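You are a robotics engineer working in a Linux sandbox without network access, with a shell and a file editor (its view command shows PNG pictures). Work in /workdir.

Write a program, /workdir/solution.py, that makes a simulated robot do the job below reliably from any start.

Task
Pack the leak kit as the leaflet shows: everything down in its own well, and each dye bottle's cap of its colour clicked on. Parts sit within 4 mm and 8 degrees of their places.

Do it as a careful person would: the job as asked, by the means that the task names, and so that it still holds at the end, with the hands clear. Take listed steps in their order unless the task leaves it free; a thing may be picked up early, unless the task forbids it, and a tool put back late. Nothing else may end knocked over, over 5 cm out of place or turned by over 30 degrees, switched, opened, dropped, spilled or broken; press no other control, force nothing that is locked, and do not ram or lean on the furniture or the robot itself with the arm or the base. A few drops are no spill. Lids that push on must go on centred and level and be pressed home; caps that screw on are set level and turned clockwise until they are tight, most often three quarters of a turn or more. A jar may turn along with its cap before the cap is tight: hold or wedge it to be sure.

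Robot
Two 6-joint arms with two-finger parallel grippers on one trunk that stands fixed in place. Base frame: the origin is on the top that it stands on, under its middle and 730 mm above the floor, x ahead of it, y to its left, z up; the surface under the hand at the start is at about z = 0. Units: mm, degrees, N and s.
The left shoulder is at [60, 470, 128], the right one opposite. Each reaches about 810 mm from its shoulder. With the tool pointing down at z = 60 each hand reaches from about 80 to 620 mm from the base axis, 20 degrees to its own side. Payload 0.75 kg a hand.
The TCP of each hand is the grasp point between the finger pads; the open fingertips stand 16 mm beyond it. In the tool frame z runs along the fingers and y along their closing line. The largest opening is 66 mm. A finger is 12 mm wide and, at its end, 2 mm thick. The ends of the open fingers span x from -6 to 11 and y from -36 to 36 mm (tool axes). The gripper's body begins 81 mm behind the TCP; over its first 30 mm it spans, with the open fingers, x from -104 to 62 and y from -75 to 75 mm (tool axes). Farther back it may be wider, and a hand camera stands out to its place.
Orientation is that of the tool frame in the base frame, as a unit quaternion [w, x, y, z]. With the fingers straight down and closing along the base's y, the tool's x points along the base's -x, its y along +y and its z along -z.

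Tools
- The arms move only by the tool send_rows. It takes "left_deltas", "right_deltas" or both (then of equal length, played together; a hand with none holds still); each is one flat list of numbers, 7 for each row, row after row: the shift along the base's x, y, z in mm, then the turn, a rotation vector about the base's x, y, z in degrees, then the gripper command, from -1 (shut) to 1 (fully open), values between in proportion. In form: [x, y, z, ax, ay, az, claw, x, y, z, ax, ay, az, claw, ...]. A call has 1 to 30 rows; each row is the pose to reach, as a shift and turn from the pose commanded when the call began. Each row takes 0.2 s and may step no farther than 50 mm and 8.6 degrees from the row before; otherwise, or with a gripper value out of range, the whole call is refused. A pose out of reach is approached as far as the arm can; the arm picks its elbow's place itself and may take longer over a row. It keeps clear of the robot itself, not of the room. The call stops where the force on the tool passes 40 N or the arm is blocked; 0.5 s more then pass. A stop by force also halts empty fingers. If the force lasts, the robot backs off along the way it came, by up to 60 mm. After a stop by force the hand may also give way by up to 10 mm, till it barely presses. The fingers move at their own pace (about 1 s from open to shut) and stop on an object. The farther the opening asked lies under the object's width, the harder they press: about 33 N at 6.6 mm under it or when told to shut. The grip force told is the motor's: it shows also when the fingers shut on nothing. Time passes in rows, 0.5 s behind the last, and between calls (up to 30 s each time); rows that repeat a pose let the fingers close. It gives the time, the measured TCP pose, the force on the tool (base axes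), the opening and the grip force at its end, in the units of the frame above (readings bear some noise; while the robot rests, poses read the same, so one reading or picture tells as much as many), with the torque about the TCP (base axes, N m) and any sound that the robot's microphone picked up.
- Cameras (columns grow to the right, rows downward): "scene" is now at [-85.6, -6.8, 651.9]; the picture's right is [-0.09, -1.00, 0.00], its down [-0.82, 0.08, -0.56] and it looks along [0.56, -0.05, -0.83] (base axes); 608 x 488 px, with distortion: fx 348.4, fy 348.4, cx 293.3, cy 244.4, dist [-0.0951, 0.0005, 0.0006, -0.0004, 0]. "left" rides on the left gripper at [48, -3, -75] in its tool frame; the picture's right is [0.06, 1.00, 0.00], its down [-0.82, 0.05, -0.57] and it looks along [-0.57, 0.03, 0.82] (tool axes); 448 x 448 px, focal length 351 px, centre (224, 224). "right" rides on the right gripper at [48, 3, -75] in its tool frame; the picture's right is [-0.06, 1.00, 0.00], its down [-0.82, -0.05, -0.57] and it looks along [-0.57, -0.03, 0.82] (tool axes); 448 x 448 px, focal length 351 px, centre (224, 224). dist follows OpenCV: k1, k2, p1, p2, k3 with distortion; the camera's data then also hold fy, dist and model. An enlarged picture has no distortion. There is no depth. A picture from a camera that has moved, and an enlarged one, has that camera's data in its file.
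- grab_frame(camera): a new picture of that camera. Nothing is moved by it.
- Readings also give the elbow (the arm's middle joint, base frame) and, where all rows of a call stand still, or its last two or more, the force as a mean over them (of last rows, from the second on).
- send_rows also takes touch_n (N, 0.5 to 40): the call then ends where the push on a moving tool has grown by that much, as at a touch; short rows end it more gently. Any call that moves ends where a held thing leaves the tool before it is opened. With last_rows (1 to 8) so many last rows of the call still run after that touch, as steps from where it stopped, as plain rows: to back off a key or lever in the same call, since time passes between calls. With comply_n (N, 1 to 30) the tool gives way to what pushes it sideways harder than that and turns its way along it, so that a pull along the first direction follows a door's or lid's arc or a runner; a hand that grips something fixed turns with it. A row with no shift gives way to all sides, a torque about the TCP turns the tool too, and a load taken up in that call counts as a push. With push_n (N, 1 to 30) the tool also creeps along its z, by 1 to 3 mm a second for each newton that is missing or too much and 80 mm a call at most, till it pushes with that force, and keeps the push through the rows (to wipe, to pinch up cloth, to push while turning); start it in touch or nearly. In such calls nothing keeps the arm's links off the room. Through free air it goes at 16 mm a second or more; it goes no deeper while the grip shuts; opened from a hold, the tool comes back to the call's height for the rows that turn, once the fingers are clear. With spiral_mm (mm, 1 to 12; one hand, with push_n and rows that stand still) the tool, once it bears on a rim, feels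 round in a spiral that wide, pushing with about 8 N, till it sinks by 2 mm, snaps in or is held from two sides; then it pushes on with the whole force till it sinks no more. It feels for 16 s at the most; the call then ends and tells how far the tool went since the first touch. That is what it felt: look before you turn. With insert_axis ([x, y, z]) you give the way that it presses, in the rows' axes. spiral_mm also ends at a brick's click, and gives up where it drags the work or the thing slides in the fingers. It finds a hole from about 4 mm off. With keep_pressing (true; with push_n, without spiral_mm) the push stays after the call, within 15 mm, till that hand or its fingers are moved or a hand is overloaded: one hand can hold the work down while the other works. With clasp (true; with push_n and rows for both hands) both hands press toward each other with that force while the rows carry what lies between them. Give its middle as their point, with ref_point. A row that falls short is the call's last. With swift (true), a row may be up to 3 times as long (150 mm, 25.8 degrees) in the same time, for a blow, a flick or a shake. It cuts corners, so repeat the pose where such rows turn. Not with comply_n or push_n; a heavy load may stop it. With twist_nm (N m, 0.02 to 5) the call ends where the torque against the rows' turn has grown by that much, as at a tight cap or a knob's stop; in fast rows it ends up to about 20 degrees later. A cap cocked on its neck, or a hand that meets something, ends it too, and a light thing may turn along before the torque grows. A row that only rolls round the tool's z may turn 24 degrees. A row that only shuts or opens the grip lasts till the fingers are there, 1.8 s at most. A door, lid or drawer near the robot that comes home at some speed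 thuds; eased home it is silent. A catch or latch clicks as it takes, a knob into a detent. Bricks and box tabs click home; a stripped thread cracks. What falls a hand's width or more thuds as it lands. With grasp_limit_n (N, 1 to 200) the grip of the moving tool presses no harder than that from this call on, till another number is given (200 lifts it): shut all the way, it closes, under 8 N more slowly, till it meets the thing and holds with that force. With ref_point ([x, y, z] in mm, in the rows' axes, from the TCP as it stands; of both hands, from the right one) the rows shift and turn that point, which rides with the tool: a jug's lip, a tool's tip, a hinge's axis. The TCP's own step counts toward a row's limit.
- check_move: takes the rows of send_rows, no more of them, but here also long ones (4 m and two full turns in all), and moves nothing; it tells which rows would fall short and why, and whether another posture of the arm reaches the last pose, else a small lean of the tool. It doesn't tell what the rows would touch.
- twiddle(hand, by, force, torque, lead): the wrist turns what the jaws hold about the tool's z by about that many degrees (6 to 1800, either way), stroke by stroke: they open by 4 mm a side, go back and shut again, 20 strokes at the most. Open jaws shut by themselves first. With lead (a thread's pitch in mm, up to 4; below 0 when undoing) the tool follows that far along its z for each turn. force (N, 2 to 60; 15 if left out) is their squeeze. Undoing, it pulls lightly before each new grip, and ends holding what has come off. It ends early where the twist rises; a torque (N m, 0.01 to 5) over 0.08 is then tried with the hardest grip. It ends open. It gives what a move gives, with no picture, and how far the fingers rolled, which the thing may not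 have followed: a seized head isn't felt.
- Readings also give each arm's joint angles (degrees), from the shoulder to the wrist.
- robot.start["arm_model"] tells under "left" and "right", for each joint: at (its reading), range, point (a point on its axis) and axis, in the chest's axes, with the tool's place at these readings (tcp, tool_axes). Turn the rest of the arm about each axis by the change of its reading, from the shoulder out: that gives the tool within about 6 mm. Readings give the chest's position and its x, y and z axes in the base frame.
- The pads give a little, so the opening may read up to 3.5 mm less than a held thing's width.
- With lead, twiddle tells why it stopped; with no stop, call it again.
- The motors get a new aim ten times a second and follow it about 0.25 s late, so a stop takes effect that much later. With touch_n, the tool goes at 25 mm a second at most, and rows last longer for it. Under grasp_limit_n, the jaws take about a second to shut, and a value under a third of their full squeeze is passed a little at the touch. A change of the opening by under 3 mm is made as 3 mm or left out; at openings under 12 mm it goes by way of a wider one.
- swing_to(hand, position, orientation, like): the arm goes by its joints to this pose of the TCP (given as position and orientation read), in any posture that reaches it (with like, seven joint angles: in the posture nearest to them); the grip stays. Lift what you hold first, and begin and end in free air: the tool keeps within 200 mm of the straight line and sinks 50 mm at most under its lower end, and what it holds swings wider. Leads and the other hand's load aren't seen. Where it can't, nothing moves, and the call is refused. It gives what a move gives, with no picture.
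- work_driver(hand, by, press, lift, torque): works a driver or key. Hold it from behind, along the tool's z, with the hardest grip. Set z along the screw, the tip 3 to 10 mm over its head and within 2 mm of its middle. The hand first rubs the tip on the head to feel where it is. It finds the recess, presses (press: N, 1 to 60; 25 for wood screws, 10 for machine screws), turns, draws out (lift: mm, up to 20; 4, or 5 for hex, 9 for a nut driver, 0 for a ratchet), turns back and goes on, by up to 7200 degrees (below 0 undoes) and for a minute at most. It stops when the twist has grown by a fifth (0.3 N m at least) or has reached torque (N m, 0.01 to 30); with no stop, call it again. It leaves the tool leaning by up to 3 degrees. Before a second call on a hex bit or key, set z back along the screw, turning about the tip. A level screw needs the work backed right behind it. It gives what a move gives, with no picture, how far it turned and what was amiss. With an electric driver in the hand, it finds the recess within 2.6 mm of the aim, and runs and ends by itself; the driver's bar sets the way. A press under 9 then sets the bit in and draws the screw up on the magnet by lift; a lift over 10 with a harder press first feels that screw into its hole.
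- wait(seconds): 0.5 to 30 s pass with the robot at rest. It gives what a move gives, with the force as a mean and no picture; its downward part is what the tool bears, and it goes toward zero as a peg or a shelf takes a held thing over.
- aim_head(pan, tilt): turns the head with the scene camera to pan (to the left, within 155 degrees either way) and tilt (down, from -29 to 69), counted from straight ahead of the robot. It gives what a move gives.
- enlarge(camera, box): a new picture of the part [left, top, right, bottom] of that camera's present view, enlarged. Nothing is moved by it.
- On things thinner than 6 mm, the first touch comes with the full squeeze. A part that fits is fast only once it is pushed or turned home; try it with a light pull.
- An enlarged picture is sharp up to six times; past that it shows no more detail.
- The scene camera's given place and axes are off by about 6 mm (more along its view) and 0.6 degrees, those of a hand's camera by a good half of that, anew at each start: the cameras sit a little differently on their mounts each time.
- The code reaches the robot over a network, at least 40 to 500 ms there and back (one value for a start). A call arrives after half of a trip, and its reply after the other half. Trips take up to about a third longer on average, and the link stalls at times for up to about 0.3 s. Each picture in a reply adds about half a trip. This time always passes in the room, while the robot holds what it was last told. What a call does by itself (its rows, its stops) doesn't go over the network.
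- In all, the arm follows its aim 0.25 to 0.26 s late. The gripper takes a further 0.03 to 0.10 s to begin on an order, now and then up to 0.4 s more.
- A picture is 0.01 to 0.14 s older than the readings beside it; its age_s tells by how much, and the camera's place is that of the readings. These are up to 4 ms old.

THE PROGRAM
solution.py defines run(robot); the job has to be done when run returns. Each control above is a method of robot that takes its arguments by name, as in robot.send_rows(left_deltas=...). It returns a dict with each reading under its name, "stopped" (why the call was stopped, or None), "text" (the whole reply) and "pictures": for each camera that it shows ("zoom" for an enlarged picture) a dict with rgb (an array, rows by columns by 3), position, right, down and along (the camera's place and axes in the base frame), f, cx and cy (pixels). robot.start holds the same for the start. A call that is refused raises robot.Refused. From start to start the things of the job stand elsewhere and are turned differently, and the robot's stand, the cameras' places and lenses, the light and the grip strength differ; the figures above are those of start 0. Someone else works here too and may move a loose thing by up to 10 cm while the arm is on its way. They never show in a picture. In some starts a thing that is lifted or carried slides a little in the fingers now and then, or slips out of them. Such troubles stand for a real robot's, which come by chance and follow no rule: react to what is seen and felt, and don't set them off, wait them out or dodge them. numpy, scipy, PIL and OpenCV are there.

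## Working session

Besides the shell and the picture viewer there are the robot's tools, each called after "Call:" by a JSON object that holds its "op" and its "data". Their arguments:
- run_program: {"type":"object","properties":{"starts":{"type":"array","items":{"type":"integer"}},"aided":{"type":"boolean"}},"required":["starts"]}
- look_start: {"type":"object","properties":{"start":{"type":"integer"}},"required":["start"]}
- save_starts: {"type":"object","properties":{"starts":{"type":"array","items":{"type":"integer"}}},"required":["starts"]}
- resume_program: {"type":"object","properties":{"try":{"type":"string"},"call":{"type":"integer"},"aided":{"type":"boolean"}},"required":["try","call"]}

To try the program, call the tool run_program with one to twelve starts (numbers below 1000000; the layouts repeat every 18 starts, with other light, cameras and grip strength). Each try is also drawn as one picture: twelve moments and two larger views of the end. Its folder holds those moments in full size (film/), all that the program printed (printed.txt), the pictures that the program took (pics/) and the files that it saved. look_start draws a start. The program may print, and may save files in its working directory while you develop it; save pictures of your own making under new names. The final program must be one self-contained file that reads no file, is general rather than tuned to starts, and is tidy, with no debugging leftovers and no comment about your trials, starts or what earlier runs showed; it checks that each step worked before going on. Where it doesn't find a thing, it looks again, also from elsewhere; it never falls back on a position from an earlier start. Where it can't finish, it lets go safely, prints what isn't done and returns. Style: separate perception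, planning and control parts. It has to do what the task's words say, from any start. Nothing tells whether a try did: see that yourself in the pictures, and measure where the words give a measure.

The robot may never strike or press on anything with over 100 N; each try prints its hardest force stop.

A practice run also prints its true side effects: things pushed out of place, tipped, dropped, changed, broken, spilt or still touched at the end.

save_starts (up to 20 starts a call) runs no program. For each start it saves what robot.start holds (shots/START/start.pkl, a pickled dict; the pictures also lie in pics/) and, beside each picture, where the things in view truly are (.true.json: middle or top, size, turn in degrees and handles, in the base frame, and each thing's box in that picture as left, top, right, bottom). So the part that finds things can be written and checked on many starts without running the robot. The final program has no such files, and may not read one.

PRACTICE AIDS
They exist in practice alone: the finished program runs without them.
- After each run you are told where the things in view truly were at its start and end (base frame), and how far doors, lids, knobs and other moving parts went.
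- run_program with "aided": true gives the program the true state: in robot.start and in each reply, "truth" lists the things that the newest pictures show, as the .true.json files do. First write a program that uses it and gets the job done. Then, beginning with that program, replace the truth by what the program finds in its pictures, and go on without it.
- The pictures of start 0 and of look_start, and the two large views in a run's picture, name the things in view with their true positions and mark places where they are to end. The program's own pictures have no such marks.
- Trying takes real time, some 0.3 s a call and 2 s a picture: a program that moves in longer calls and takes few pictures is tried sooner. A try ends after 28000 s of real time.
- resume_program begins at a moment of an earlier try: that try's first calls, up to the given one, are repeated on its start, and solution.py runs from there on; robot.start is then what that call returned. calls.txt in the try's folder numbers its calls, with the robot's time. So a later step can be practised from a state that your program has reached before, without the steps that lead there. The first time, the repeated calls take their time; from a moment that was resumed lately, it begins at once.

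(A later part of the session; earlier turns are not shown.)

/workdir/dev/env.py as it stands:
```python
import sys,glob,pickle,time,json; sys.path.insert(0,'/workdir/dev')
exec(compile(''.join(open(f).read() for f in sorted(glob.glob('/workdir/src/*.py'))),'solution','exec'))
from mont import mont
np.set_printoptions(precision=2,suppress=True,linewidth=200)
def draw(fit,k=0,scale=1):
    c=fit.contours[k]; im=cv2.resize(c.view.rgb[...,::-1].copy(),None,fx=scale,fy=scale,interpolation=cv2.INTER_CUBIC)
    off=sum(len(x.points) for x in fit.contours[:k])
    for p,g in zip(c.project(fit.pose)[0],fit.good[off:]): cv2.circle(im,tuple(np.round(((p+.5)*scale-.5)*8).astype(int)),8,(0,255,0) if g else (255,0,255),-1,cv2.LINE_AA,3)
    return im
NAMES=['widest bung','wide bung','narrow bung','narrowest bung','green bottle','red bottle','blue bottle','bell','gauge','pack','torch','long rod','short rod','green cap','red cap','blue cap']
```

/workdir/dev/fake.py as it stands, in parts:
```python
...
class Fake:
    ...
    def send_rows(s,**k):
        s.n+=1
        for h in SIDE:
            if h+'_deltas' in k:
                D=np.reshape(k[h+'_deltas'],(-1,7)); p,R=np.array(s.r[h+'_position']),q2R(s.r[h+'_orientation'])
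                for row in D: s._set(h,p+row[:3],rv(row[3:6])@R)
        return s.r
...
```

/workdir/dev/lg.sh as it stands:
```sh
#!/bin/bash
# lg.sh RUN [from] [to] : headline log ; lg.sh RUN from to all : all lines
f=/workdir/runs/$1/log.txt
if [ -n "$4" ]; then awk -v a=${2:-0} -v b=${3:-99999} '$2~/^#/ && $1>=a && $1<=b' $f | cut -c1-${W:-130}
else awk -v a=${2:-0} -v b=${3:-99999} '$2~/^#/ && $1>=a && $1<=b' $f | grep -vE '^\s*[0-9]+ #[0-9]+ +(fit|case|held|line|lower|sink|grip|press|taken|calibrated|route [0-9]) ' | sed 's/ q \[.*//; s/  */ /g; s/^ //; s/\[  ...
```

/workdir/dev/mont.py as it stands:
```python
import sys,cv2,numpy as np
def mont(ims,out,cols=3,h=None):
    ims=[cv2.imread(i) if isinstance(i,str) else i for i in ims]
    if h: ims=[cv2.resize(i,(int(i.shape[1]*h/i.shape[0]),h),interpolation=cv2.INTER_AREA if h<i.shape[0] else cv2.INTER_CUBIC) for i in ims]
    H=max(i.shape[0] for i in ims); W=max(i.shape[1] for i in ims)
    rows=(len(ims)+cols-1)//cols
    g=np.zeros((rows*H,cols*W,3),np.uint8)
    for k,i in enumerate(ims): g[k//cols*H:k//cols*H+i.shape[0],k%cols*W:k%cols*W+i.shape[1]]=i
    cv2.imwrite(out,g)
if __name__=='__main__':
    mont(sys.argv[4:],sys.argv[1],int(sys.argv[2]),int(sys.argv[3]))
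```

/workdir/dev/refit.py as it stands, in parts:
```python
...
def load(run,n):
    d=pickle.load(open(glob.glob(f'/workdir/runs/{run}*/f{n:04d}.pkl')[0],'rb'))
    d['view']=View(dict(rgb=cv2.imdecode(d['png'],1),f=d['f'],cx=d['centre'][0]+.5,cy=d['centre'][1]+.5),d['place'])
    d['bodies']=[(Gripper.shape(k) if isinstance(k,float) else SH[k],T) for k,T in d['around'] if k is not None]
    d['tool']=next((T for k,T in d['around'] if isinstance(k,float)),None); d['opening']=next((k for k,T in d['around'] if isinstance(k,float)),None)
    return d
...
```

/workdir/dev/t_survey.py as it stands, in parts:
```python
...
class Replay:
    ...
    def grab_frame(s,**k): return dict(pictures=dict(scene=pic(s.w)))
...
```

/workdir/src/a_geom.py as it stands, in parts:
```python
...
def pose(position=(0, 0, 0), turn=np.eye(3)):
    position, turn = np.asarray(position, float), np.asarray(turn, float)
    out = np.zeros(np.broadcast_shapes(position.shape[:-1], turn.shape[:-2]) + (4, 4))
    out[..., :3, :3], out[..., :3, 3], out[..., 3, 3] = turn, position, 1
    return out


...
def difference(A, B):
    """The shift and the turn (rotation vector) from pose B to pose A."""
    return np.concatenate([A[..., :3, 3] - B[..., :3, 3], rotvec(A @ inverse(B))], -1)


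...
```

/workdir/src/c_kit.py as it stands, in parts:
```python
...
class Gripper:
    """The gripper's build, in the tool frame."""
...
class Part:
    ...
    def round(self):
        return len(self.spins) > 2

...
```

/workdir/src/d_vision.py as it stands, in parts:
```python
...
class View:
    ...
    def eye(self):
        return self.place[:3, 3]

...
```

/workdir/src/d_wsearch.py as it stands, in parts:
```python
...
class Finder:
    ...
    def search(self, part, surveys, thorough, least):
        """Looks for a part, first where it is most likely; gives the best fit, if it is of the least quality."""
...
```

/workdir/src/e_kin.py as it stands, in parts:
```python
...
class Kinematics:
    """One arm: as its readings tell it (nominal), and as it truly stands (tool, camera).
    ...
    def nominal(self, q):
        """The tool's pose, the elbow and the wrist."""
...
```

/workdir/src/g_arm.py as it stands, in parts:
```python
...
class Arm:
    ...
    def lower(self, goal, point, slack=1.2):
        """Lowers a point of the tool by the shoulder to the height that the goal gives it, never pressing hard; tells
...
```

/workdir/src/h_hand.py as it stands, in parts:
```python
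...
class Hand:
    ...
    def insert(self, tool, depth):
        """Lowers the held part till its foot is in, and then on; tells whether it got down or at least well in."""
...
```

```bash
cd /workdir && grep -n -E "narrowest" runs/032_start58/log.txt | head -40; echo; dev/lg.sh 032_start58 | grep -n -m1 "TAKE narrowest"
```

```text
5:  12 #15    fit narrowest bung d4 q0.87/232 [-0.1  0.1 -0.   0.1 -0.  -3.5]
160: 359 #224 TAKE narrowest bung right [ 573.  -463.8   36.9] tilt 40 w 17.00 q [-12.7  29.   91.5  44.4  52.9 -97.1]
161: 366 #227    fit narrowest bung d88 q0.83/238 [ 0.4  1.1 -0.2  0.4  0.1  0.5]
162: 369 #229    fit narrowest bung d89 q0.85/228 [-0.1 -0.3  0.2 -0.  -0.1 -0.4]
168: 376 #237 TAKE narrowest bung right [ 573.3 -463.    36.9] tilt 30 w 17.00 q [-9.8 29.3 87.2 30.5 54.7 95.6]
169: 387 #241    fit narrowest bung d90 q0.11/192 [ 2.2  0.   0.   0.1 -0.  31.3]
170: 387 #241    fit narrowest bung d91 q0.09/173 [ 1.7 -1.7 -0.1  1.9 -5.   1.8]
171: 387 #241 NEAR narrowest bung d92 q0.65/214
172: 387 #241    fit narrowest bung d93 q0.65/217 [ 0.   0.  -0.1 -2.6 -3.1 -0.3]
174: 387 #241 TAKE narrowest bung right [ 585.3 -449.8   25.8] tilt 45 w 17.00 q [ -12.    29.2   99.3   58.1   42.1 -111.7]
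175: 396 #245    fit narrowest bung d94 q0.73/187 [ 0.5  1.1  0.5 -0.5  0.2 -0.3]
176: 399 #247    fit narrowest bung d95 q0.75/184 [-0.5 -0.8  0.6 -0.2 -0.1 -0.1]
182: 406 #255 TAKE narrowest bung right [ 585.4 -449.5   26.9] tilt 7 w 17.00 q [  1.7  34.8  76.5  -4.8  61.8 129.5]
183: 418 #259    fit narrowest bung d96 q0.14/209 [ 1.6  2.1  0.1 -0.1  0.1  1.4]
184: 418 #259    fit narrowest bung d97 q0.14/222 [ 3.7 -0.8  1.3 -3.6  2.7  3.8]
185: 418 #259 NEAR narrowest bung d98 q0.71/163
186: 418 #259    fit narrowest bung d99 q0.70/163 [-0.   0.   0.1 -0.1  0.1  0. ]
188: 418 #259 TAKE narrowest bung right [ 611.9 -441.7   27.4] tilt 15 w 27.00 q [  6.5  38.3  70.6 -15.   60.4 -46.4]
189: 428 #263    fit narrowest bung d100 q0.64/241 [ 0.  -0.2 -0.3 31.8 45.9  0.1]
190: 428 #263    fit narrowest bung d101 q0.64/241 [ 0.  -0.2 -0.3 31.1 44.6  0.3]
192: 428 #263    plan narrowest bung False 0.84
193: 428 #263 MAKESHIFT narrowest bung ('right', array([-0.8,  0. ,  0.7]), array([7.2])) 2.01
194: 428 #263 TAKE narrowest bung right [ 611.9 -441.9   27.2] tilt 5 w 27.00 q [  2.9  42.4  62.   -7.1  72.1 126.5]
195: 439 #267    fit narrowest bung d102 q0.85/204 [-0.1  0.3 -0.1 -0.4 -0.1 -0.3]
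196: 442 #269    fit narrowest bung d103 q0.82/209 [ 0.2 -0.2  0.5 -0.5  0.2 -0. ]
202: 449 #275 SET narrowest bung [ 396.6 -292.6   25.6] cost 39.79 tilt 15 lift 4.0 q [ 23.4   8.6 120.4   9.3  39.3  41.3]
215: 469 #287    fit narrowest bung d113 q0.28/177 [-3.4  4.6 -0.2 -0.  -0.1 -5.3]
216: 469 #287    fit narrowest bung d114 q0.71/185 [ -2.    5.1   0.5 -55.8  27.5 -16.4]
217: 469 #287 LEFT narrowest bung [ -40.1 -268.   -22.7  -49.2  -89.3  -18.3] TRUE [ 9.1 -9.  -2.2] tilt 104 yaw -130.0
218: 469 #290    plan narrowest bung False 0.48
219: 469 #290 MAKESHIFT narrowest bung ('right', array([-0.7,  0. , -0.4]), array([10.4])) 2.66
220: 469 #290 TAKE narrowest bung right [ 372.9 -275.    26.2] tilt 4 w 27.00 q [ 26.9  15.1 108.4   0.2  58.7  63.4]
221: 478 #293    fit narrowest bung d115 q0.62/233 [ 0.7  0.2 -0.3  5.4 -5.9  0.4]
222: 478 #293    fit narrowest bung d116 q0.64/224 [ 0.8 -0.  -0.5  7.5 -9.5  1.6]
223: 481 #295    fit narrowest bung d117 q0.73/216 [ 0.1 -0.   0.6  0.1 -0.   0.3]
229: 488 #300 SET narrowest bung [ 418.9 -305.    25.5] cost 39.40 tilt 22 lift 2.7 q [ 19.9   8.9 121.7  16.1  31.5  89.6]
243: 504 #311    fit narrowest bung d128 q0.38/229 [ 0.8  1.6 -0.9 -0.5 -0.   2.7]
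244: 504 #311    fit narrowest bung d129 q0.77/228 [  0.5   2.3  -0.1 -12.5  -9.3   1.6]
245: 504 #311 LEFT narrowest bung [   6.4 -270.7  -23.5  -83.8   70.3   57. ] TRUE [ 9.5 -8.2 -1.4] tilt 104 yaw -178.0
246: 504 #314    plan narrowest bung False 1.11

36:359 #224 TAKE narrowest bung right [573. -463.8 36.9] tilt 40 w 17.00
```

```bash
cd /workdir && ls runs/035_start115/pics | grep png | sort -n | sed -n 1,135p | tr '\n' ' ' | sed 's/.png//g'; echo; sed -n 206,232p runs/035_start115/calls.txt | tr '\n' ';'; echo;  sed -n 160,168p runs/032_start58/log.txt
```

```text
000_left 000_right 000_scene 008_scene 009_zoom 010_zoom 011_zoom 012_zoom 013_zoom 014_zoom 016_zoom 017_zoom 018_zoom 019_zoom 020_zoom 021_zoom 022_zoom 024_zoom 025_zoom 026_zoom 027_zoom 028_zoom 029_zoom 030_zoom 031_zoom 034_left 037_left 041_left 044_left 048_left 051_left 054_left 060_right 064_right 067_right 071_right 074_right 076_right 079_right 080_zoom 081_zoom 083_zoom 088_left 091_left 102_left 105_left 107_left 114_left 115_zoom 116_zoom 117_zoom 122_right 124_right 131_right 135_right 142_right 150_right 156_right 158_zoom 159_zoom 160_zoom 161_zoom 165_right 167_right 176_right 178_right 182_right 188_right 194_right 196_zoom 197_zoom 198_zoom 199_zoom 204_left 206_left 213_left 216_left 223_left 236_left 241_left 244_zoom 245_zoom 246_zoom 247_zoom 251_right 253_right 263_zoom 264_zoom 265_zoom 269_right 273_right 275_right 281_right 285_right 291_right 293_right 300_right 304_right 312_right 319_right 324_right 329_right 335_right 340_right 348_right 350_right 356_right 359_right 369_right 372_right 378_right 384_zoom 385_zoom 386_zoom 389_right 394_right 397_right 399_right 407_zoom 408_zoom 409_zoom 414_right 417_right 419_right 425_zoom 426_zoom 427_zoom 430_right 434_right 436_right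 443_zoom 444_zoom 445_zoom 449_right 452_right 
206 364.1 s send_rows;207 364.5 s enlarge;208 365.2 s enlarge;209 365.8 s enlarge;210 366.4 s enlarge;211 368.1 s swing_to;212 373.1 s send_rows;213 376.0 s send_rows;214 376.4 s grab_frame;215 378.6 s send_rows;216 379.0 s grab_frame;217 380.9 s send_rows;218 382.6 s send_rows;219 384.4 s send_rows;220 385.6 s send_rows;221 386.9 s send_rows;222 388.4 s send_rows;223 390.2 s send_rows;224 391.8 s send_rows;225 392.1 s enlarge;226 392.8 s enlarge;227 393.3 s enlarge;228 395.4 s swing_to;229 401.1 s send_rows;230 403.2 s send_rows;231 403.6 s grab_frame;232 407.1 s swing_to;
 359 #224 TAKE narrowest bung right [ 573.  -463.8   36.9] tilt 40 w 17.00 q [-12.7  29.   91.5  44.4  52.9 -97.1]
 366 #227    fit narrowest bung d88 q0.83/238 [ 0.4  1.1 -0.2  0.4  0.1  0.5]
 369 #229    fit narrowest bung d89 q0.85/228 [-0.1 -0.3  0.2 -0.  -0.1 -0.4]
 372 #231    line [-0.2 -0.7  0.2 -0.  -0.2] -> [-0.3  0.2  0.6  0.2 -0.6] h7 1
 373 #232    lower [ 0.2 -0.3 -0.4 -0.8 -0.2  0.7] 1
 375 #233    grip 0.00 -> 0.00 24.20
 376 #234    grip 28.00 -> 27.90 0.10
 376 #234 SETBACK the fingers did not close on it
 376 #237 TAKE narrowest bung right [ 573.3 -463.    36.9] tilt 30 w 17.00 q [-9.8 29.3 87.2 30.5 54.7 95.6]
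```

```bash
cd /workdir && cat > dev/grips.py <<'E'
import glob,re,sys
rows=[]
for f in sorted(glob.glob('/workdir/runs/0[23]*/log.txt')):
    cur=None
    for l in open(f):
        m=re.search(r'TAKE (\w+ bung) (\w+) \[(.*?)\] tilt (\d+) w ([\d.]+)',l)
        if m: cur=dict(run=f.split('/')[-2],name=m[1],z=float(m[3].split()[2]),tilt=int(m[4]),w=float(m[5]),low=None); continue
        if 'TAKE' in l: cur=None
        if cur and ' lower ' in l: cur['low']=l.split('lower')[1].strip()
        m=re.search(r'grip 0.00 -> ([\d.]+) ([\d.]+)',l)
        if m and cur: cur['got']=float(m[1]); cur['F']=float(m[2]); rows.append(cur); cur=None
for n in ('narrowest bung','narrow bung','wide bung','widest bung'):
    r=[x for x in rows if x['name']==n and x['w']==17]
    print(n,len(r),sorted(round(x['got'],1) for x in r))
for x in rows:
    if x['name']=='narrowest bung' and x['w']==17 and x['run']>'024': print(x['run'],x['z'],x['tilt'],x['got'],x['F'],x['low'])
E
python3 dev/grips.py
```

```text
narrowest bung 94 [0.0, 0.0, 9.6, 9.8, 9.8, 9.8, 9.9, 9.9, 9.9, 9.9, 9.9, 9.9, 9.9, 9.9, 9.9, 9.9, 9.9, 9.9, 9.9, 9.9, 9.9, 9.9, 10.0, 10.0, 10.0, 10.0, 10.0, 10.0, 10.1, 10.1, 10.1, 10.1, 10.1, 10.1, 10.1, 10.1, 10.1, 10.1, 10.1, 10.1, 10.2, 10.2, 10.2, 10.2, 10.3, 10.3, 10.3, 10.3, 10.3, 10.3, 10.3, 10.4, 10.4, 10.8, 11.5, 11.5, 11.5, 11.7, 12.0, 12.0, 12.0, 12.0, 12.0, 12.0, 12.0, 12.0, 12.0, 12.0, 12.0, 12.0, 12.2, 12.2, 12.2, 12.2, 12.2, 12.2, 12.2, 12.2, 12.2, 12.3, 12.3, 12.3, 12.5, 12.5, 12.7, 14.7, 14.8, 14.8, 14.8, 14.8, 15.0, 15.6, 16.8, 17.5]
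narrow bung 69 [9.6, 9.9, 9.9, 9.9, 9.9, 9.9, 9.9, 9.9, 9.9, 9.9, 9.9, 9.9, 9.9, 9.9, 9.9, 9.9, 10.0, 10.0, 10.0, 10.1, 10.1, 10.1, 10.1, 10.1, 10.1, 10.1, 10.1, 10.1, 10.1, 10.1, 10.1, 10.2, 10.2, 10.2, 10.2, 10.2, 10.3, 10.3, 10.3, 10.3, 10.3, 10.3, 10.4, 10.4, 10.4, 10.8, 11.7, 11.8, 11.9, 12.0, 12.0, 12.0, 12.1, 12.1, 12.1, 12.1, 12.2, 12.3, 12.3, 12.4, 12.5, 12.5, 12.5, 13.0, 13.1, 19.2, 19.4, 22.6, 23.8]
wide bung 76 [9.9, 9.9, 9.9, 9.9, 9.9, 9.9, 9.9, 9.9, 9.9, 10.0, 10.0, 10.0, 10.0, 10.0, 10.0, 10.0, 10.0, 10.0, 10.0, 10.0, 10.0, 10.0, 10.0, 10.1, 10.1, 10.1, 10.1, 10.1, 10.1, 10.1, 10.1, 10.1, 10.1, 10.2, 10.2, 10.2, 10.2, 10.2, 10.2, 10.2, 10.2, 10.2, 10.2, 10.2, 10.3, 10.3, 10.3, 10.3, 10.3, 10.3, 10.3, 10.3, 10.3, 10.3, 10.3, 10.3, 10.4, 10.4, 10.4, 10.4, 10.4, 10.4, 10.5, 10.8, 10.8, 10.8, 10.8, 12.0, 12.2, 12.4, 12.5, 12.7, 12.9, 12.9, 12.9, 13.2]
widest bung 142 [10.0, 10.2, 10.2, 10.2, 10.2, 10.3, 10.3, 10.4, 10.4, 10.4, 10.4, 10.4, 10.4, 10.4, 10.4, 10.4, 10.4, 10.4, 10.4, 10.4, 10.4, 10.4, 10.4, 10.4, 10.4, 10.4, 10.4, 10.4, 10.4, 10.4, 10.4, 10.4, 10.4, 10.4, 10.4, 10.4, 10.4, 10.4, 10.4, 10.4, 10.4, 10.4, 10.4, 10.4, 10.4, 10.5, 10.5, 10.5, 10.5, 10.5, 10.5, 10.6, 10.6, 10.6, 10.6, 10.6, 10.6, 10.6, 10.7, 10.8, 11.0, 11.5, 11.6, 11.6, 11.6, 11.6, 11.6, 11.6, 11.6, 11.6, 11.7, 11.7, 11.7, 11.8, 11.8, 11.8, 11.9, 11.9, 11.9, 11.9, 11.9, 11.9, 11.9, 11.9, 11.9, 12.0, 12.0, 12.0, 12.0, 12.0, 12.0, 12.1, 12.2, 12.2, 12.2, 12.2, 12.2, 12.2, 12.2, 12.2, 12.2, 12.2, 12.2, 12.2, 12.2, 12.2, 12.2, 12.2, 12.2, 12.3, 12.3, 12.3, 12.3, 12.3, 12.4, 12.4, 12.5, 12.5, 12.5, 12.5, 12.5, 12.6, 12.6, 12.6, 12.7, 12.7, 12.7, 12.7, 12.8, 12.9, 13.0, 13.1, 13.1, 13.2, 13.3, 13.5, 13.6, 13.8, 14.0, 14.0, 14.0, 15.1]
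024_start19 36.8 9 10.1 32.4 [-1.1  1.1  0.   0.1 -0.1  0.2] 1
024_start21 37.0 40 15.0 27.3 [ 0.1  0.1  0.3  0.  -0.3 -0.1] 1
024_start21 50.9 10 10.2 27.3 [-0.3 -0.   0.7 -0.2 -0.1 -0.3] 1
024_start24 37.0 20 10.0 33.2 [-0.  -0.4 -0.4  0.  -0.2 -0.2] 1
024_start26 36.8 40 14.8 32.5 [-0.8 -0.6 -1.3  0.2  0.6  0.3] 2
024_start26 49.7 1 10.3 32.5 [-0.3  1.7 -3.9  0.4  0.3  0.1] 3
024_start29 36.9 0 10.0 32.6 [ 0.9  0.5  0.9 -0.  -0.7  0. ] 1
024_start29 49.7 1 10.0 33.3 [-1.2 -0.7 -2.  -0.1  0.1  0. ] 1
024_start29 50.2 10 9.9 33.3 [-0.3 -0.7 -2.9 -0.  -0.3  0.3] 2
024_start30 36.9 20 10.0 32.9 [ 0.3  0.4  0.   0.1 -0.1  0. ] 1
024_start32 37.0 10 10.1 33.2 [-0.2  0.6 -1.7 -0.   0.   0.3] 1
024_start33 36.9 30 10.2 30.3 [ 0.7  1.3 -0.9  0.2  0.3 -0.2] 2
024_start34 36.9 21 14.8 29.8 [ 0.1  1.2 -1.   0.4 -0.  -0.1] 2
024_start34 49.7 10 10.1 29.7 [-0.7 -0.1 -1.6 -0.1 -0.  -0.1] 1
024_start54 36.8 0 10.4 26.8 [-1.8 -0.1 -2.2 -0.1  0.3 -0.2] 3
031_start37 37.0 10 9.9 33.1 [ 0.1  0.5  1.2  0.2 -0.2  0. ] 1
031_start38 36.9 20 10.1 32.8 [-0.7  0.8  0.9  0.1  0.   0. ] 1
031_start39 37.0 30 9.9 32.9 [ 0.5 -0.2 -1.3 -0.2 -0.3  0.3] 1
031_start39 67.1 10 9.9 32.9 [-1.4  2.  -1.1  0.2  0.1 -0.2] 2
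031_start40 37.0 40 10.3 32.3 [ 1.8  0.   0.7 -0.2 -0.5  0.1] 2
031_start41 36.8 20 9.8 32.8 [-0.6  0.3  0.9 -0.1  0.4  0.1] 2
031_start42 36.8 20 10.0 31.2 [ 0.5 -0.   0.2  0.1 -0.3  0. ] 1
031_start43 36.9 30 9.9 33.1 [-0.5 -0.7 -0.4  0.1  0.7 -0.3] 1
031_start43 50.8 1 10.1 33.6 [ 0.  -0.7  1.  -0.5 -0.3  0.1] 1
031_start45 36.8 30 9.8 32.9 [-0.9  0.8  0.   0.1 -0.3  0.2] 1
031_start45 67.2 10 9.8 33.1 [-1.3 -0.  -2.1  0.2 -0.1 -0.2] 1
031_start49 36.8 30 10.1 32.7 [ 0.   0.6  0.4 -0.  -0.2 -0.4] 1
031_start50 36.9 9 10.3 33.4 [-0.8 -0.4 -3.  -0.5 -0.  -0.2] 3
032_start44 36.7 30 9.9 33.1 [ 1.7 -0.4  0.7 -0.3 -0.2 -0.2] 2
032_start44 65.8 0 9.9 33.1 [-1.5 -0.8  0.9 -0.4  0.2  0.3] 2
032_start46 36.9 10 9.9 31.3 [ 0.8 -1.2  0.1 -0.1 -0.6 -0.2] 1
032_start47 36.9 0 9.9 33.0 [-0.2 -0.2  0.   0.1 -0.1  0. ] 1
032_start48 36.7 20 10.1 32.8 [ 0.1  0.4 -1.3  0.1  0.1 -0. ] 1
032_start51 36.9 30 15.6 23.3 [ 0.8  0.4 -1.1  0.1 -0.3 -0.4] 2
032_start51 49.7 10 10.8 22.8 [ 0.2  1.3 -1.2  0.2 -0.5  0.1] 3
032_start52 36.7 20 14.7 32.1 [ 5.5  1.6 -2.1  0.9 -0.5 -0.3] 2
032_start52 50.4 13 9.9 31.5 [ 0.7 -0.3 -3.6  0.5 -0.2  0. ] 2
032_start53 37.0 40 9.9 32.6 [ 1.9  0.3  0.7  0.3 -0.2 -0. ] 2
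032_start53 67.0 1 9.9 33.1 [-0.8  1.5 -4.3  0.3  0.5  0.1] 3
032_start57 37.0 40 10.0 32.8 [-1.6  1.1 -0.6  0.1 -0.1  0.2] 1
032_start57 66.8 0 9.6 33.0 [-0.1  0.5 -0.9  0.4 -0.3  0. ] 3
032_start58 36.9 40 0.0 24.2 [ 0.2 -0.3 -0.4 -0.8 -0.2  0.7] 1
032_start58 25.8 45 0.0 24.0 [ 0.7 -0.5 -0.3 -0.2 -0.1 -0.2] 2
032_start58 65.2 20 9.9 31.3 [ 1.  -1.1  1.2 -0.5 -0.2 -0. ] 1
032_start63 36.9 30 9.9 32.9 [-0.8 -1.4 -0.  -0.5 -0.4  0.3] 2
032_start63 67.7 10 9.9 33.2 [ 0.3 -0.7  1.1 -0.3 -0.3 -0.2] 1
032_start68 36.9 10 10.4 27.2 [-0.4  0.9 -1.   0.2  0.1  0. ] 1
032_start72 36.8 1 10.1 32.9 [-1.3 -0.7 -1.4 -0.4  0.1  0. ] 2
```

```bash
cd /workdir && cat > solution.py <<'E'
import numpy as np
def show(tag, r):
    print(tag, r.get('right_gripper_width'), r.get('right_grip_force'), r.get('right_position'), r.get('right_orientation'), r.get('right_contact_force'), [l for l in r['text'].split('\n') if 'sound' in l.lower()])
    for t in r.get('truth') or []:
        if 'bung' in t['name']: print('   ', {k: t[k] for k in t if k in ('name','centre','tilt','yaw','size')})
def run(robot):
    show('start', robot.start)
    show('pic', robot.grab_frame(camera='right'))
    show('shut', robot.send_rows(right_deltas=[0,0,0,0,0,0,-1], grasp_limit_n=30.))
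    show('pic', robot.grab_frame(camera='right'))
E
```

```text
(no output)
```

Call:
{"op": "resume_program", "data": {"try": "035_start115", "call": 222, "aided": true}}

```text
start 115: the program ran to its end; ended at 391 s after 3 calls; force stops 0; side effects: none; picture: runs/036_start115/film.png
truly, at the start (base frame, mm): widest drain bung middle [638.0, 416.0, 37.0], turned -55.0 degrees; wide drain bung middle [282.0, -174.0, 28.0], turned 146.0 degrees; narrow drain bung middle [309.0, 353.0, 37.0], turned 11.0 degrees; narrowest drain bung middle [595.0, -172.0, 37.0], turned 7.0 degrees; dye bottle middle [465.0, 386.0, 48.0], turned 21.0 degrees; dye bottle middle [364.0, -115.0, 48.0], turned 46.0 degrees; dye bottle middle [422.0, 281.0, 48.0], turned 124.0 degrees; sniffer bell middle [323.0, -294.0, 38.0], turned -24.0 degrees; pressure gauge middle [545.0, -312.0, 25.0], turned 175.0 degrees; smoke pellet pack middle [492.0, 471.0, 30.0], turned -6.0 degrees; purple torch middle [605.0, -60.0, 31.0], turned 90.0 degrees; long listening rod middle [605.0, 95.0, 26.0], turned 90.0 degrees; short listening rod middle [606.0, 250.0, 26.0], turned 90.0 degrees; bottle cap middle [638.0, -314.0, 22.0], turned 159.0 degrees; bottle cap middle [650.0, 347.0, 22.0], turned 119.0 degrees; bottle cap middle [391.0, -301.0, 22.0], turned -164.0 degrees
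truly, at the end (base frame, mm): widest drain bung middle [374.0, -37.0, 49.0], turned 91.0 degrees; wide drain bung middle [374.0, 28.0, 49.0], turned 88.0 degrees; narrow drain bung middle [371.0, 85.0, 49.0], turned 89.0 degrees; narrowest drain bung middle [631.0, -167.0, 27.0], turned 9.0 degrees; dye bottle middle [465.0, 386.0, 48.0], turned 21.0 degrees; dye bottle middle [364.0, -115.0, 48.0], turned 46.0 degrees; dye bottle middle [422.0, 281.0, 48.0], turned 124.0 degrees; sniffer bell middle [323.0, -294.0, 38.0], turned -24.0 degrees; pressure gauge middle [545.0, -312.0, 25.0], turned 175.0 degrees; smoke pellet pack middle [492.0, 471.0, 30.0], turned -6.0 degrees; purple torch middle [605.0, -60.0, 31.0], turned 90.0 degrees; long listening rod middle [605.0, 95.0, 26.0], turned 90.0 degrees; short listening rod middle [606.0, 250.0, 26.0], turned 90.0 degrees; bottle cap middle [650.0, 347.0, 22.0], turned 119.0 degrees; bottle cap middle [391.0, -301.0, 22.0], turned -164.0 degrees; leak kit job board middle [485.0, 80.0, 16.0], turned 90.0 degrees
start 37.7 0.1 [586.4, -172.9, 55.1] [-0.026, 0.966, 0.034, 0.253] [-1.3, 0.1, 1.3] []
    {'name': 'widest drain bung', 'centre': [374.0, -37.0, 49.0], 'size': [52.0, 52.0, 50.0], 'yaw': 91.0, 'tilt': 0}
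    {'name': 'wide drain bung', 'centre': [374.0, 28.0, 49.0], 'size': [42.0, 42.0, 50.0], 'yaw': 88.0, 'tilt': 1}
    {'name': 'narrow drain bung', 'centre': [371.0, 85.0, 49.0], 'size': [38.0, 34.0, 50.0], 'yaw': 89.0, 'tilt': 0}
    {'name': 'narrowest drain bung', 'centre': [595.0, -172.0, 37.0], 'size': [31.0, 27.0, 50.0], 'yaw': 7.0, 'tilt': 0}
pic None None None None None []
    {'name': 'widest drain bung', 'centre': [374.0, -37.0, 49.0], 'size': [52.0, 52.0, 50.0], 'yaw': 91.0, 'tilt': 0}
    {'name': 'wide drain bung', 'centre': [374.0, 28.0, 49.0], 'size': [42.0, 42.0, 50.0], 'yaw': 88.0, 'tilt': 1}
    {'name': 'narrow drain bung', 'centre': [371.0, 85.0, 49.0], 'size': [38.0, 34.0, 50.0], 'yaw': 89.0, 'tilt': 0}
    {'name': 'narrowest drain bung', 'centre': [595.0, -172.0, 37.0], 'size': [31.0, 27.0, 50.0], 'yaw': 7.0, 'tilt': 0}
shut 0.0 25.4 [586.5, -172.5, 53.3] [-0.027, 0.967, 0.034, 0.251] [-3.2, -2.0, 0.5] []
    {'name': 'widest drain bung', 'centre': [374.0, -37.0, 49.0], 'size': [52.0, 52.0, 50.0], 'yaw': 91.0, 'tilt': 0}
    {'name': 'wide drain bung', 'centre': [374.0, 28.0, 49.0], 'size': [42.0, 42.0, 50.0], 'yaw': 88.0, 'tilt': 1}
    {'name': 'narrow drain bung', 'centre': [371.0, 85.0, 49.0], 'size': [38.0, 34.0, 50.0], 'yaw': 89.0, 'tilt': 0}
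    {'name': 'narrowest drain bung', 'centre': [631.0, -167.0, 27.0], 'size': [31.0, 27.0, 50.0], 'yaw': 9.0, 'tilt': 86}
pic None None None None None []
    {'name': 'widest drain bung', 'centre': [374.0, -37.0, 49.0], 'size': [52.0, 52.0, 50.0], 'yaw': 91.0, 'tilt': 0}
    {'name': 'wide drain bung', 'centre': [374.0, 28.0, 49.0], 'size': [42.0, 42.0, 50.0], 'yaw': 88.0, 'tilt': 1}
    {'name': 'narrow drain bung', 'centre': [371.0, 85.0, 49.0], 'size': [38.0, 34.0, 50.0], 'yaw': 89.0, 'tilt': 0}
    {'name': 'narrowest drain bung', 'centre': [631.0, -167.0, 27.0], 'size': [31.0, 27.0, 50.0], 'yaw': 9.0, 'tilt': 86}
```

```bash
cd /workdir && ls runs/036_start115/pics | head; python3 - <<'E'
import cv2,glob,sys
sys.path.insert(0,'dev')
from mont import mont
f=sorted(glob.glob('runs/036_start115/pics/*right.png'))
print(f)
ims=[cv2.imread('runs/035_start115/pics/253_right.png')]+[cv2.imread(x) for x in f[-2:]]
mont(ims,'tmp/m.png',3,560)
E
sed -n '/def widest/,/^$/p' src/f_plan.py
```

```text
263_right.json
263_right.png
265_right.json
265_right.png
['runs/036_start115/pics/263_right.png', 'runs/036_start115/pics/265_right.png']
    def widest(self, postures, least, left_out):
        """The opening, of least or some more, that still leaves the fingers room in all these postures."""
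        for opening in np.minimum(least + np.array([10, 7, 4]), Gripper.FULL_OPENING):
            if self.gaps(postures, opening, left_out).min() > min(3, self.gaps(postures, least, left_out).min() - .3):
                return opening
        return least
```

View /workdir/tmp/m.png

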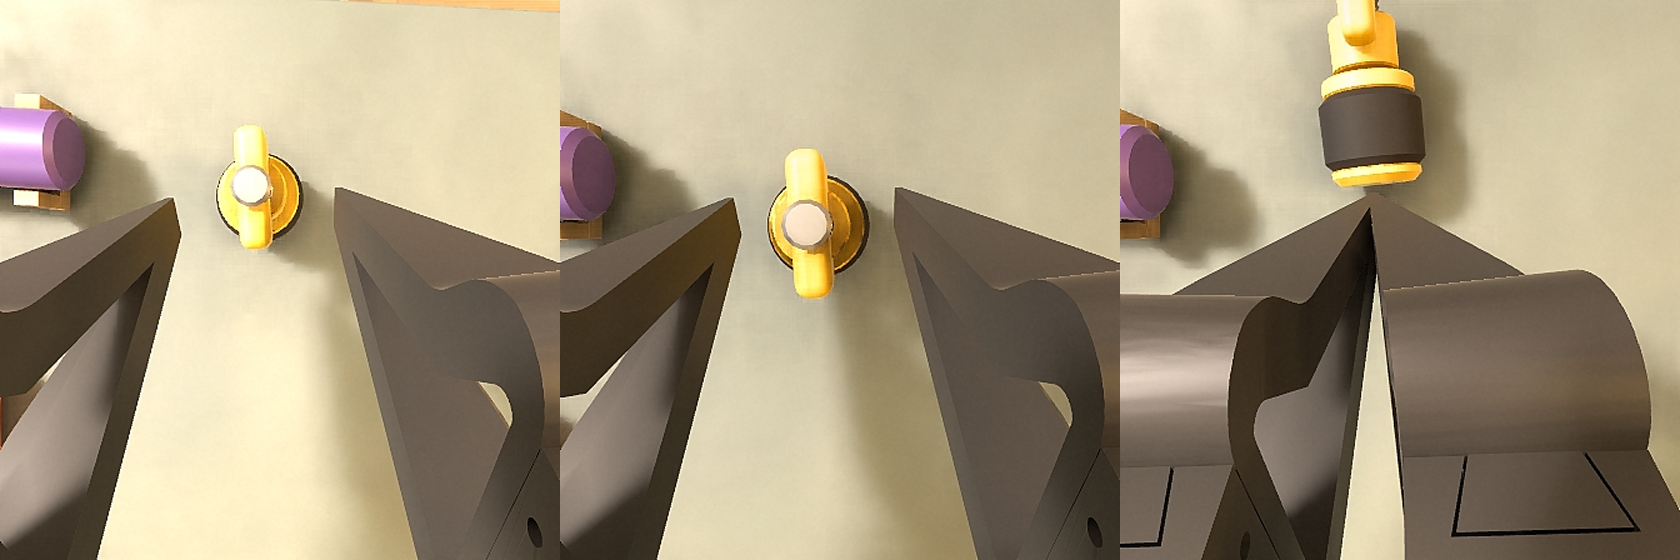

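```bash
cd /workdir && cat > solution.py <<'E'
import numpy as np
def show(tag, r):
    print(tag, r.get('right_gripper_width'), r.get('right_grip_force'), r.get('right_position'), [(t['centre'],t['tilt'],t['yaw']) for t in r.get('truth') or [] if 'narrowest' in t['name']])
def run(robot):
    for w in (24, 20, 16, 13, 0):
        show('shut %d' % w, robot.send_rows(right_deltas=[0,0,0,0,0,0,2*w/66-1], grasp_limit_n=30.))
        show('pic', robot.grab_frame(camera='right'))
E
```

```text
(no output)
```

Call:
{"op": "resume_program", "data": {"try": "035_start115", "call": 222, "aided": true}}

```text
start 115: the program ran to its end; ended at 398 s after 10 calls; force stops 0; side effects: none; picture: runs/037_start115/film.png
truly, at the start (base frame, mm): widest drain bung middle [638.0, 416.0, 37.0], turned -55.0 degrees; wide drain bung middle [282.0, -174.0, 28.0], turned 146.0 degrees; narrow drain bung middle [309.0, 353.0, 37.0], turned 11.0 degrees; narrowest drain bung middle [595.0, -172.0, 37.0], turned 7.0 degrees; dye bottle middle [465.0, 386.0, 48.0], turned 21.0 degrees; dye bottle middle [364.0, -115.0, 48.0], turned 46.0 degrees; dye bottle middle [422.0, 281.0, 48.0], turned 124.0 degrees; sniffer bell middle [323.0, -294.0, 38.0], turned -24.0 degrees; pressure gauge middle [545.0, -312.0, 25.0], turned 175.0 degrees; smoke pellet pack middle [492.0, 471.0, 30.0], turned -6.0 degrees; purple torch middle [605.0, -60.0, 31.0], turned 90.0 degrees; long listening rod middle [605.0, 95.0, 26.0], turned 90.0 degrees; short listening rod middle [606.0, 250.0, 26.0], turned 90.0 degrees; bottle cap middle [638.0, -314.0, 22.0], turned 159.0 degrees; bottle cap middle [650.0, 347.0, 22.0], turned 119.0 degrees; bottle cap middle [391.0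, -301.0, 22.0], turned -164.0 degrees
truly, at the end (base frame, mm): widest drain bung middle [374.0, -37.0, 49.0], turned 91.0 degrees; wide drain bung middle [374.0, 28.0, 49.0], turned 88.0 degrees; narrow drain bung middle [371.0, 85.0, 49.0], turned 89.0 degrees; narrowest drain bung middle [631.0, -168.0, 27.0], turned 6.0 degrees; dye bottle middle [465.0, 386.0, 48.0], turned 21.0 degrees; dye bottle middle [364.0, -115.0, 48.0], turned 46.0 degrees; dye bottle middle [422.0, 281.0, 48.0], turned 124.0 degrees; sniffer bell middle [323.0, -294.0, 38.0], turned -24.0 degrees; pressure gauge middle [545.0, -312.0, 25.0], turned 175.0 degrees; smoke pellet pack middle [492.0, 471.0, 30.0], turned -6.0 degrees; purple torch middle [605.0, -60.0, 31.0], turned 90.0 degrees; long listening rod middle [605.0, 95.0, 26.0], turned 90.0 degrees; short listening rod middle [606.0, 250.0, 26.0], turned 90.0 degrees; bottle cap middle [650.0, 347.0, 22.0], turned 119.0 degrees; bottle cap middle [391.0, -301.0, 22.0], turned -164.0 degrees; leak kit job board middle [485.0, 80.0, 16.0], turned 90.0 degrees
shut 24 23.9 0.1 [586.2, -172.7, 52.8] [([595.0, -172.0, 37.0], 0, 7.0)]
pic None None None [([595.0, -172.0, 37.0], 0, 7.0)]
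shut 20 20.0 0.1 [586.6, -173.1, 52.7] [([631.0, -168.0, 27.0], 86, 6.0)]
pic None None None [([631.0, -168.0, 27.0], 86, 6.0)]
shut 16 15.9 0.2 [586.7, -173.2, 52.4] [([631.0, -168.0, 27.0], 86, 6.0)]
pic None None None [([631.0, -168.0, 27.0], 86, 6.0)]
shut 13 12.9 0.0 [586.3, -173.3, 52.0] [([631.0, -168.0, 27.0], 86, 6.0)]
pic None None None [([631.0, -168.0, 27.0], 86, 6.0)]
shut 0 0.0 25.9 [586.5, -173.3, 51.9] [([631.0, -168.0, 27.0], 86, 6.0)]
pic None None None [([631.0, -168.0, 27.0], 86, 6.0)]
```

```bash
cd /workdir && python3 - <<'E'
import cv2,glob,sys
sys.path.insert(0,'dev')
from mont import mont
f=sorted(glob.glob('runs/037_start115/pics/*right.png'))
ims=[cv2.imread(x)[60:300,100:340] for x in ['runs/036_start115/pics/263_right.png']+f[:2]]
mont(ims,'tmp/m.png',3,480)
E
cat > dev/creep.py <<'E'
from env import *
import re,pickle,glob
st=pickle.load(open('/workdir/shots/0/start.pkl','rb'))
K={n:Kinematics(st['arm_model'][n],np.array(st['chest position']),np.eye(4)) for n in ('left','right')}
out=[]
for f in sorted(glob.glob('/workdir/runs/03[12]*/log.txt')):
    M={m['call']:m for m in pickle.load(open(f[:-7]+'moves.pkl','rb'))}
    name=None
    for l in open(f):
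        m=re.search(r'TAKE (\w+(?: \w+)?) (left|right) \[(.*?)\] tilt (\d+) w ([\d.]+)',l)
        if m: name=m[1]; tilt=int(m[4]); z=float(m[3].split()[2]); low=None
        m=re.search(r'lower \[(.*?)\]',l)
        if m: low=float(m[1].split()[2])
        m=re.search(r'#(\d+) +grip 0.00 -> ([\d.]+)',l)
        if m and name and int(m[1]) in M and low is not None:
            mv=M[int(m[1])]; k=K[mv['h']]
            d=difference(k.nominal(mv['q'])[0]@pose(Gripper.TIP),k.nominal(mv['q0'])[0]@pose(Gripper.TIP))
            out.append((name,tilt,z,low,d[2],float(m[2]),f.split('/')[-2])); name=None
d=np.array([o[4] for o in out]); l=np.array([o[3] for o in out])
print(len(d),'creep pct',np.percentile(d,[1,5,25,50,75,95]).round(2),'low',np.percentile(l,[1,5,25,50,75,95]).round(2),'sum',np.percentile(l+d,[1,5,25,50,75,95]).round(2))
for o in out:
    if o[0] in('narrowest bung','narrow bung') and o[2]<40 and (o[5]>11 or o[5]<5 or o[3]+o[4]<-1.5): print(o[0],o[1],'low %.1f creep %.1f'%o[3:5],o[5:])
E
cd dev && python3 creep.py
```

```text
472 creep pct [-3.71 -2.5  -1.31 -0.54 -0.14  0.67] low [-4.23 -2.7  -1.   -0.1   0.5   1.1 ] sum [-5.32 -3.45 -1.76 -0.89 -0.16  0.74]
narrow bung 20 low -1.0 creep -2.0 (19.4, '031_start37')
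narrow bung 0 low -1.3 creep -1.1 (9.9, '031_start39')
narrowest bung 9 low -3.0 creep 0.9 (10.3, '031_start50')
narrowest bung 30 low -1.1 creep -1.6 (15.6, '032_start51')
narrowest bung 20 low -2.1 creep -3.5 (14.7, '032_start52')
narrowest bung 40 low -0.4 creep 0.0 (0.0, '032_start58')
narrowest bung 45 low -0.3 creep -0.0 (0.0, '032_start58')
narrowest bung 5 low -2.7 creep -1.2 (16.7, '032_start58')
narrowest bung 4 low -0.4 creep -0.6 (16.7, '032_start58')
narrowest bung 4 low -0.8 creep -0.5 (16.7, '032_start58')
narrowest bung 44 low 2.2 creep -3.9 (16.7, '032_start58')
narrowest bung 10 low -1.0 creep -0.5 (10.4, '032_start68')
narrowest bung 1 low -1.4 creep -0.1 (10.1, '032_start72')
```

View /workdir/tmp/m.png

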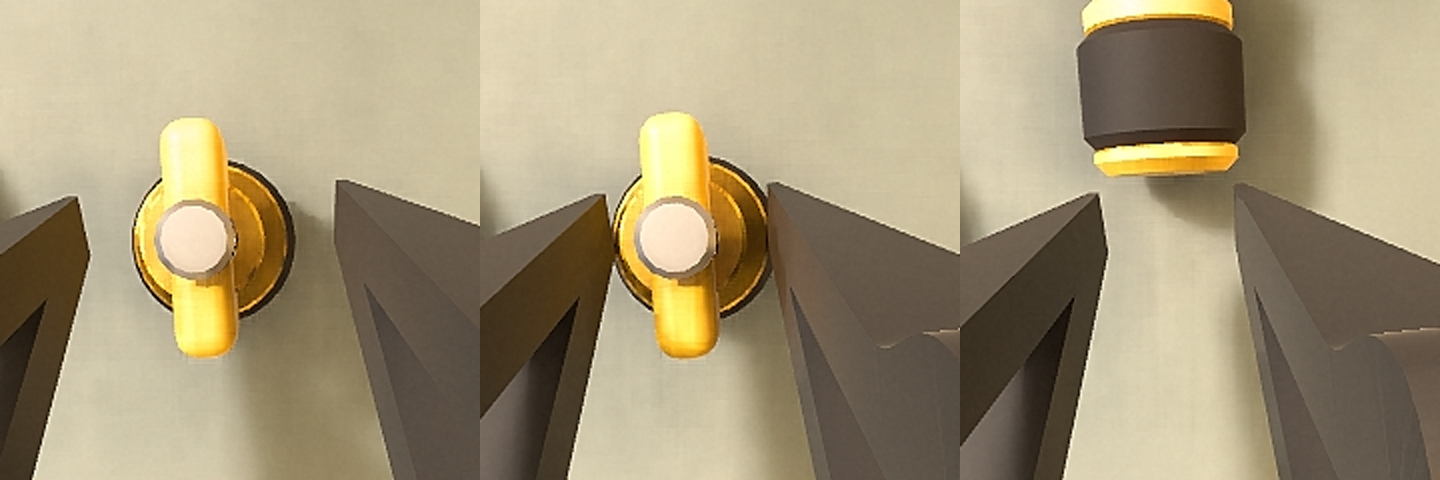

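```bash
cd /workdir && cat > solution.py <<'E'
import numpy as np
def show(tag, r):
    print(tag, r.get('right_gripper_width'), r.get('right_grip_force'), r.get('right_position'), [(t['centre'],t['tilt'],t['yaw']) for t in r.get('truth') or [] if 'narrowest' in t['name']])
def run(robot):
    c = 2*38/66-1
    for k in range(14):
        r = robot.send_rows(right_deltas=[0,0,3,0,0,0,c]*2)
        show('up', r)
        if r['right_position'][2] > 54.3: break
    show('shut', robot.send_rows(right_deltas=[0,0,0,0,0,0,-1], grasp_limit_n=30.))
    show('pic', robot.grab_frame(camera='right'))
E
```

```text
(no output)
```

Call:
{"op": "resume_program", "data": {"try": "035_start115", "call": 222, "aided": true}}

```text
start 115: the program ran to its end; ended at 392 s after 3 calls; force stops 0; side effects: kit bung narrowest is still touched; picture: runs/038_start115/film.png
truly, at the start (base frame, mm): widest drain bung middle [638.0, 416.0, 37.0], turned -55.0 degrees; wide drain bung middle [282.0, -174.0, 28.0], turned 146.0 degrees; narrow drain bung middle [309.0, 353.0, 37.0], turned 11.0 degrees; narrowest drain bung middle [595.0, -172.0, 37.0], turned 7.0 degrees; dye bottle middle [465.0, 386.0, 48.0], turned 21.0 degrees; dye bottle middle [364.0, -115.0, 48.0], turned 46.0 degrees; dye bottle middle [422.0, 281.0, 48.0], turned 124.0 degrees; sniffer bell middle [323.0, -294.0, 38.0], turned -24.0 degrees; pressure gauge middle [545.0, -312.0, 25.0], turned 175.0 degrees; smoke pellet pack middle [492.0, 471.0, 30.0], turned -6.0 degrees; purple torch middle [605.0, -60.0, 31.0], turned 90.0 degrees; long listening rod middle [605.0, 95.0, 26.0], turned 90.0 degrees; short listening rod middle [606.0, 250.0, 26.0], turned 90.0 degrees;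 bottle cap middle [638.0, -314.0, 22.0], turned 159.0 degrees; bottle cap middle [650.0, 347.0, 22.0], turned 119.0 degrees; bottle cap middle [391.0, -301.0, 22.0], turned -164.0 degrees
truly, at the end (base frame, mm): widest drain bung middle [374.0, -37.0, 49.0], turned 91.0 degrees; wide drain bung middle [374.0, 28.0, 49.0], turned 88.0 degrees; narrow drain bung middle [371.0, 85.0, 49.0], turned 89.0 degrees; narrowest drain bung middle [595.0, -173.0, 37.0], turned 7.0 degrees; dye bottle middle [465.0, 386.0, 48.0], turned 21.0 degrees; dye bottle middle [364.0, -115.0, 48.0], turned 46.0 degrees; dye bottle middle [422.0, 281.0, 48.0], turned 124.0 degrees; sniffer bell middle [323.0, -294.0, 38.0], turned -24.0 degrees; pressure gauge middle [545.0, -312.0, 25.0], turned 175.0 degrees; smoke pellet pack middle [492.0, 471.0, 30.0], turned -6.0 degrees; purple torch middle [605.0, -60.0, 31.0], turned 90.0 degrees; long listening rod middle [605.0, 95.0, 26.0], turned 90.0 degrees; short listening rod middle [606.0, 250.0, 26.0], turned 90.0 degrees; bottle cap middle [650.0, 347.0, 22.0], turned 119.0 degrees; bottle cap middle [391.0, -301.0, 22.0], turned -164.0 degrees; leak kit job board middle [485.0, 80.0, 16.0], turned 90.0 degrees
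up 37.7 0.1 [586.2, -172.5, 54.9] [([595.0, -172.0, 37.0], 0, 7.0)]
shut 9.9 32.8 [586.0, -173.4, 55.3] [([595.0, -173.0, 37.0], 0, 7.0)]
pic None None None [([595.0, -173.0, 37.0], 0, 7.0)]
```

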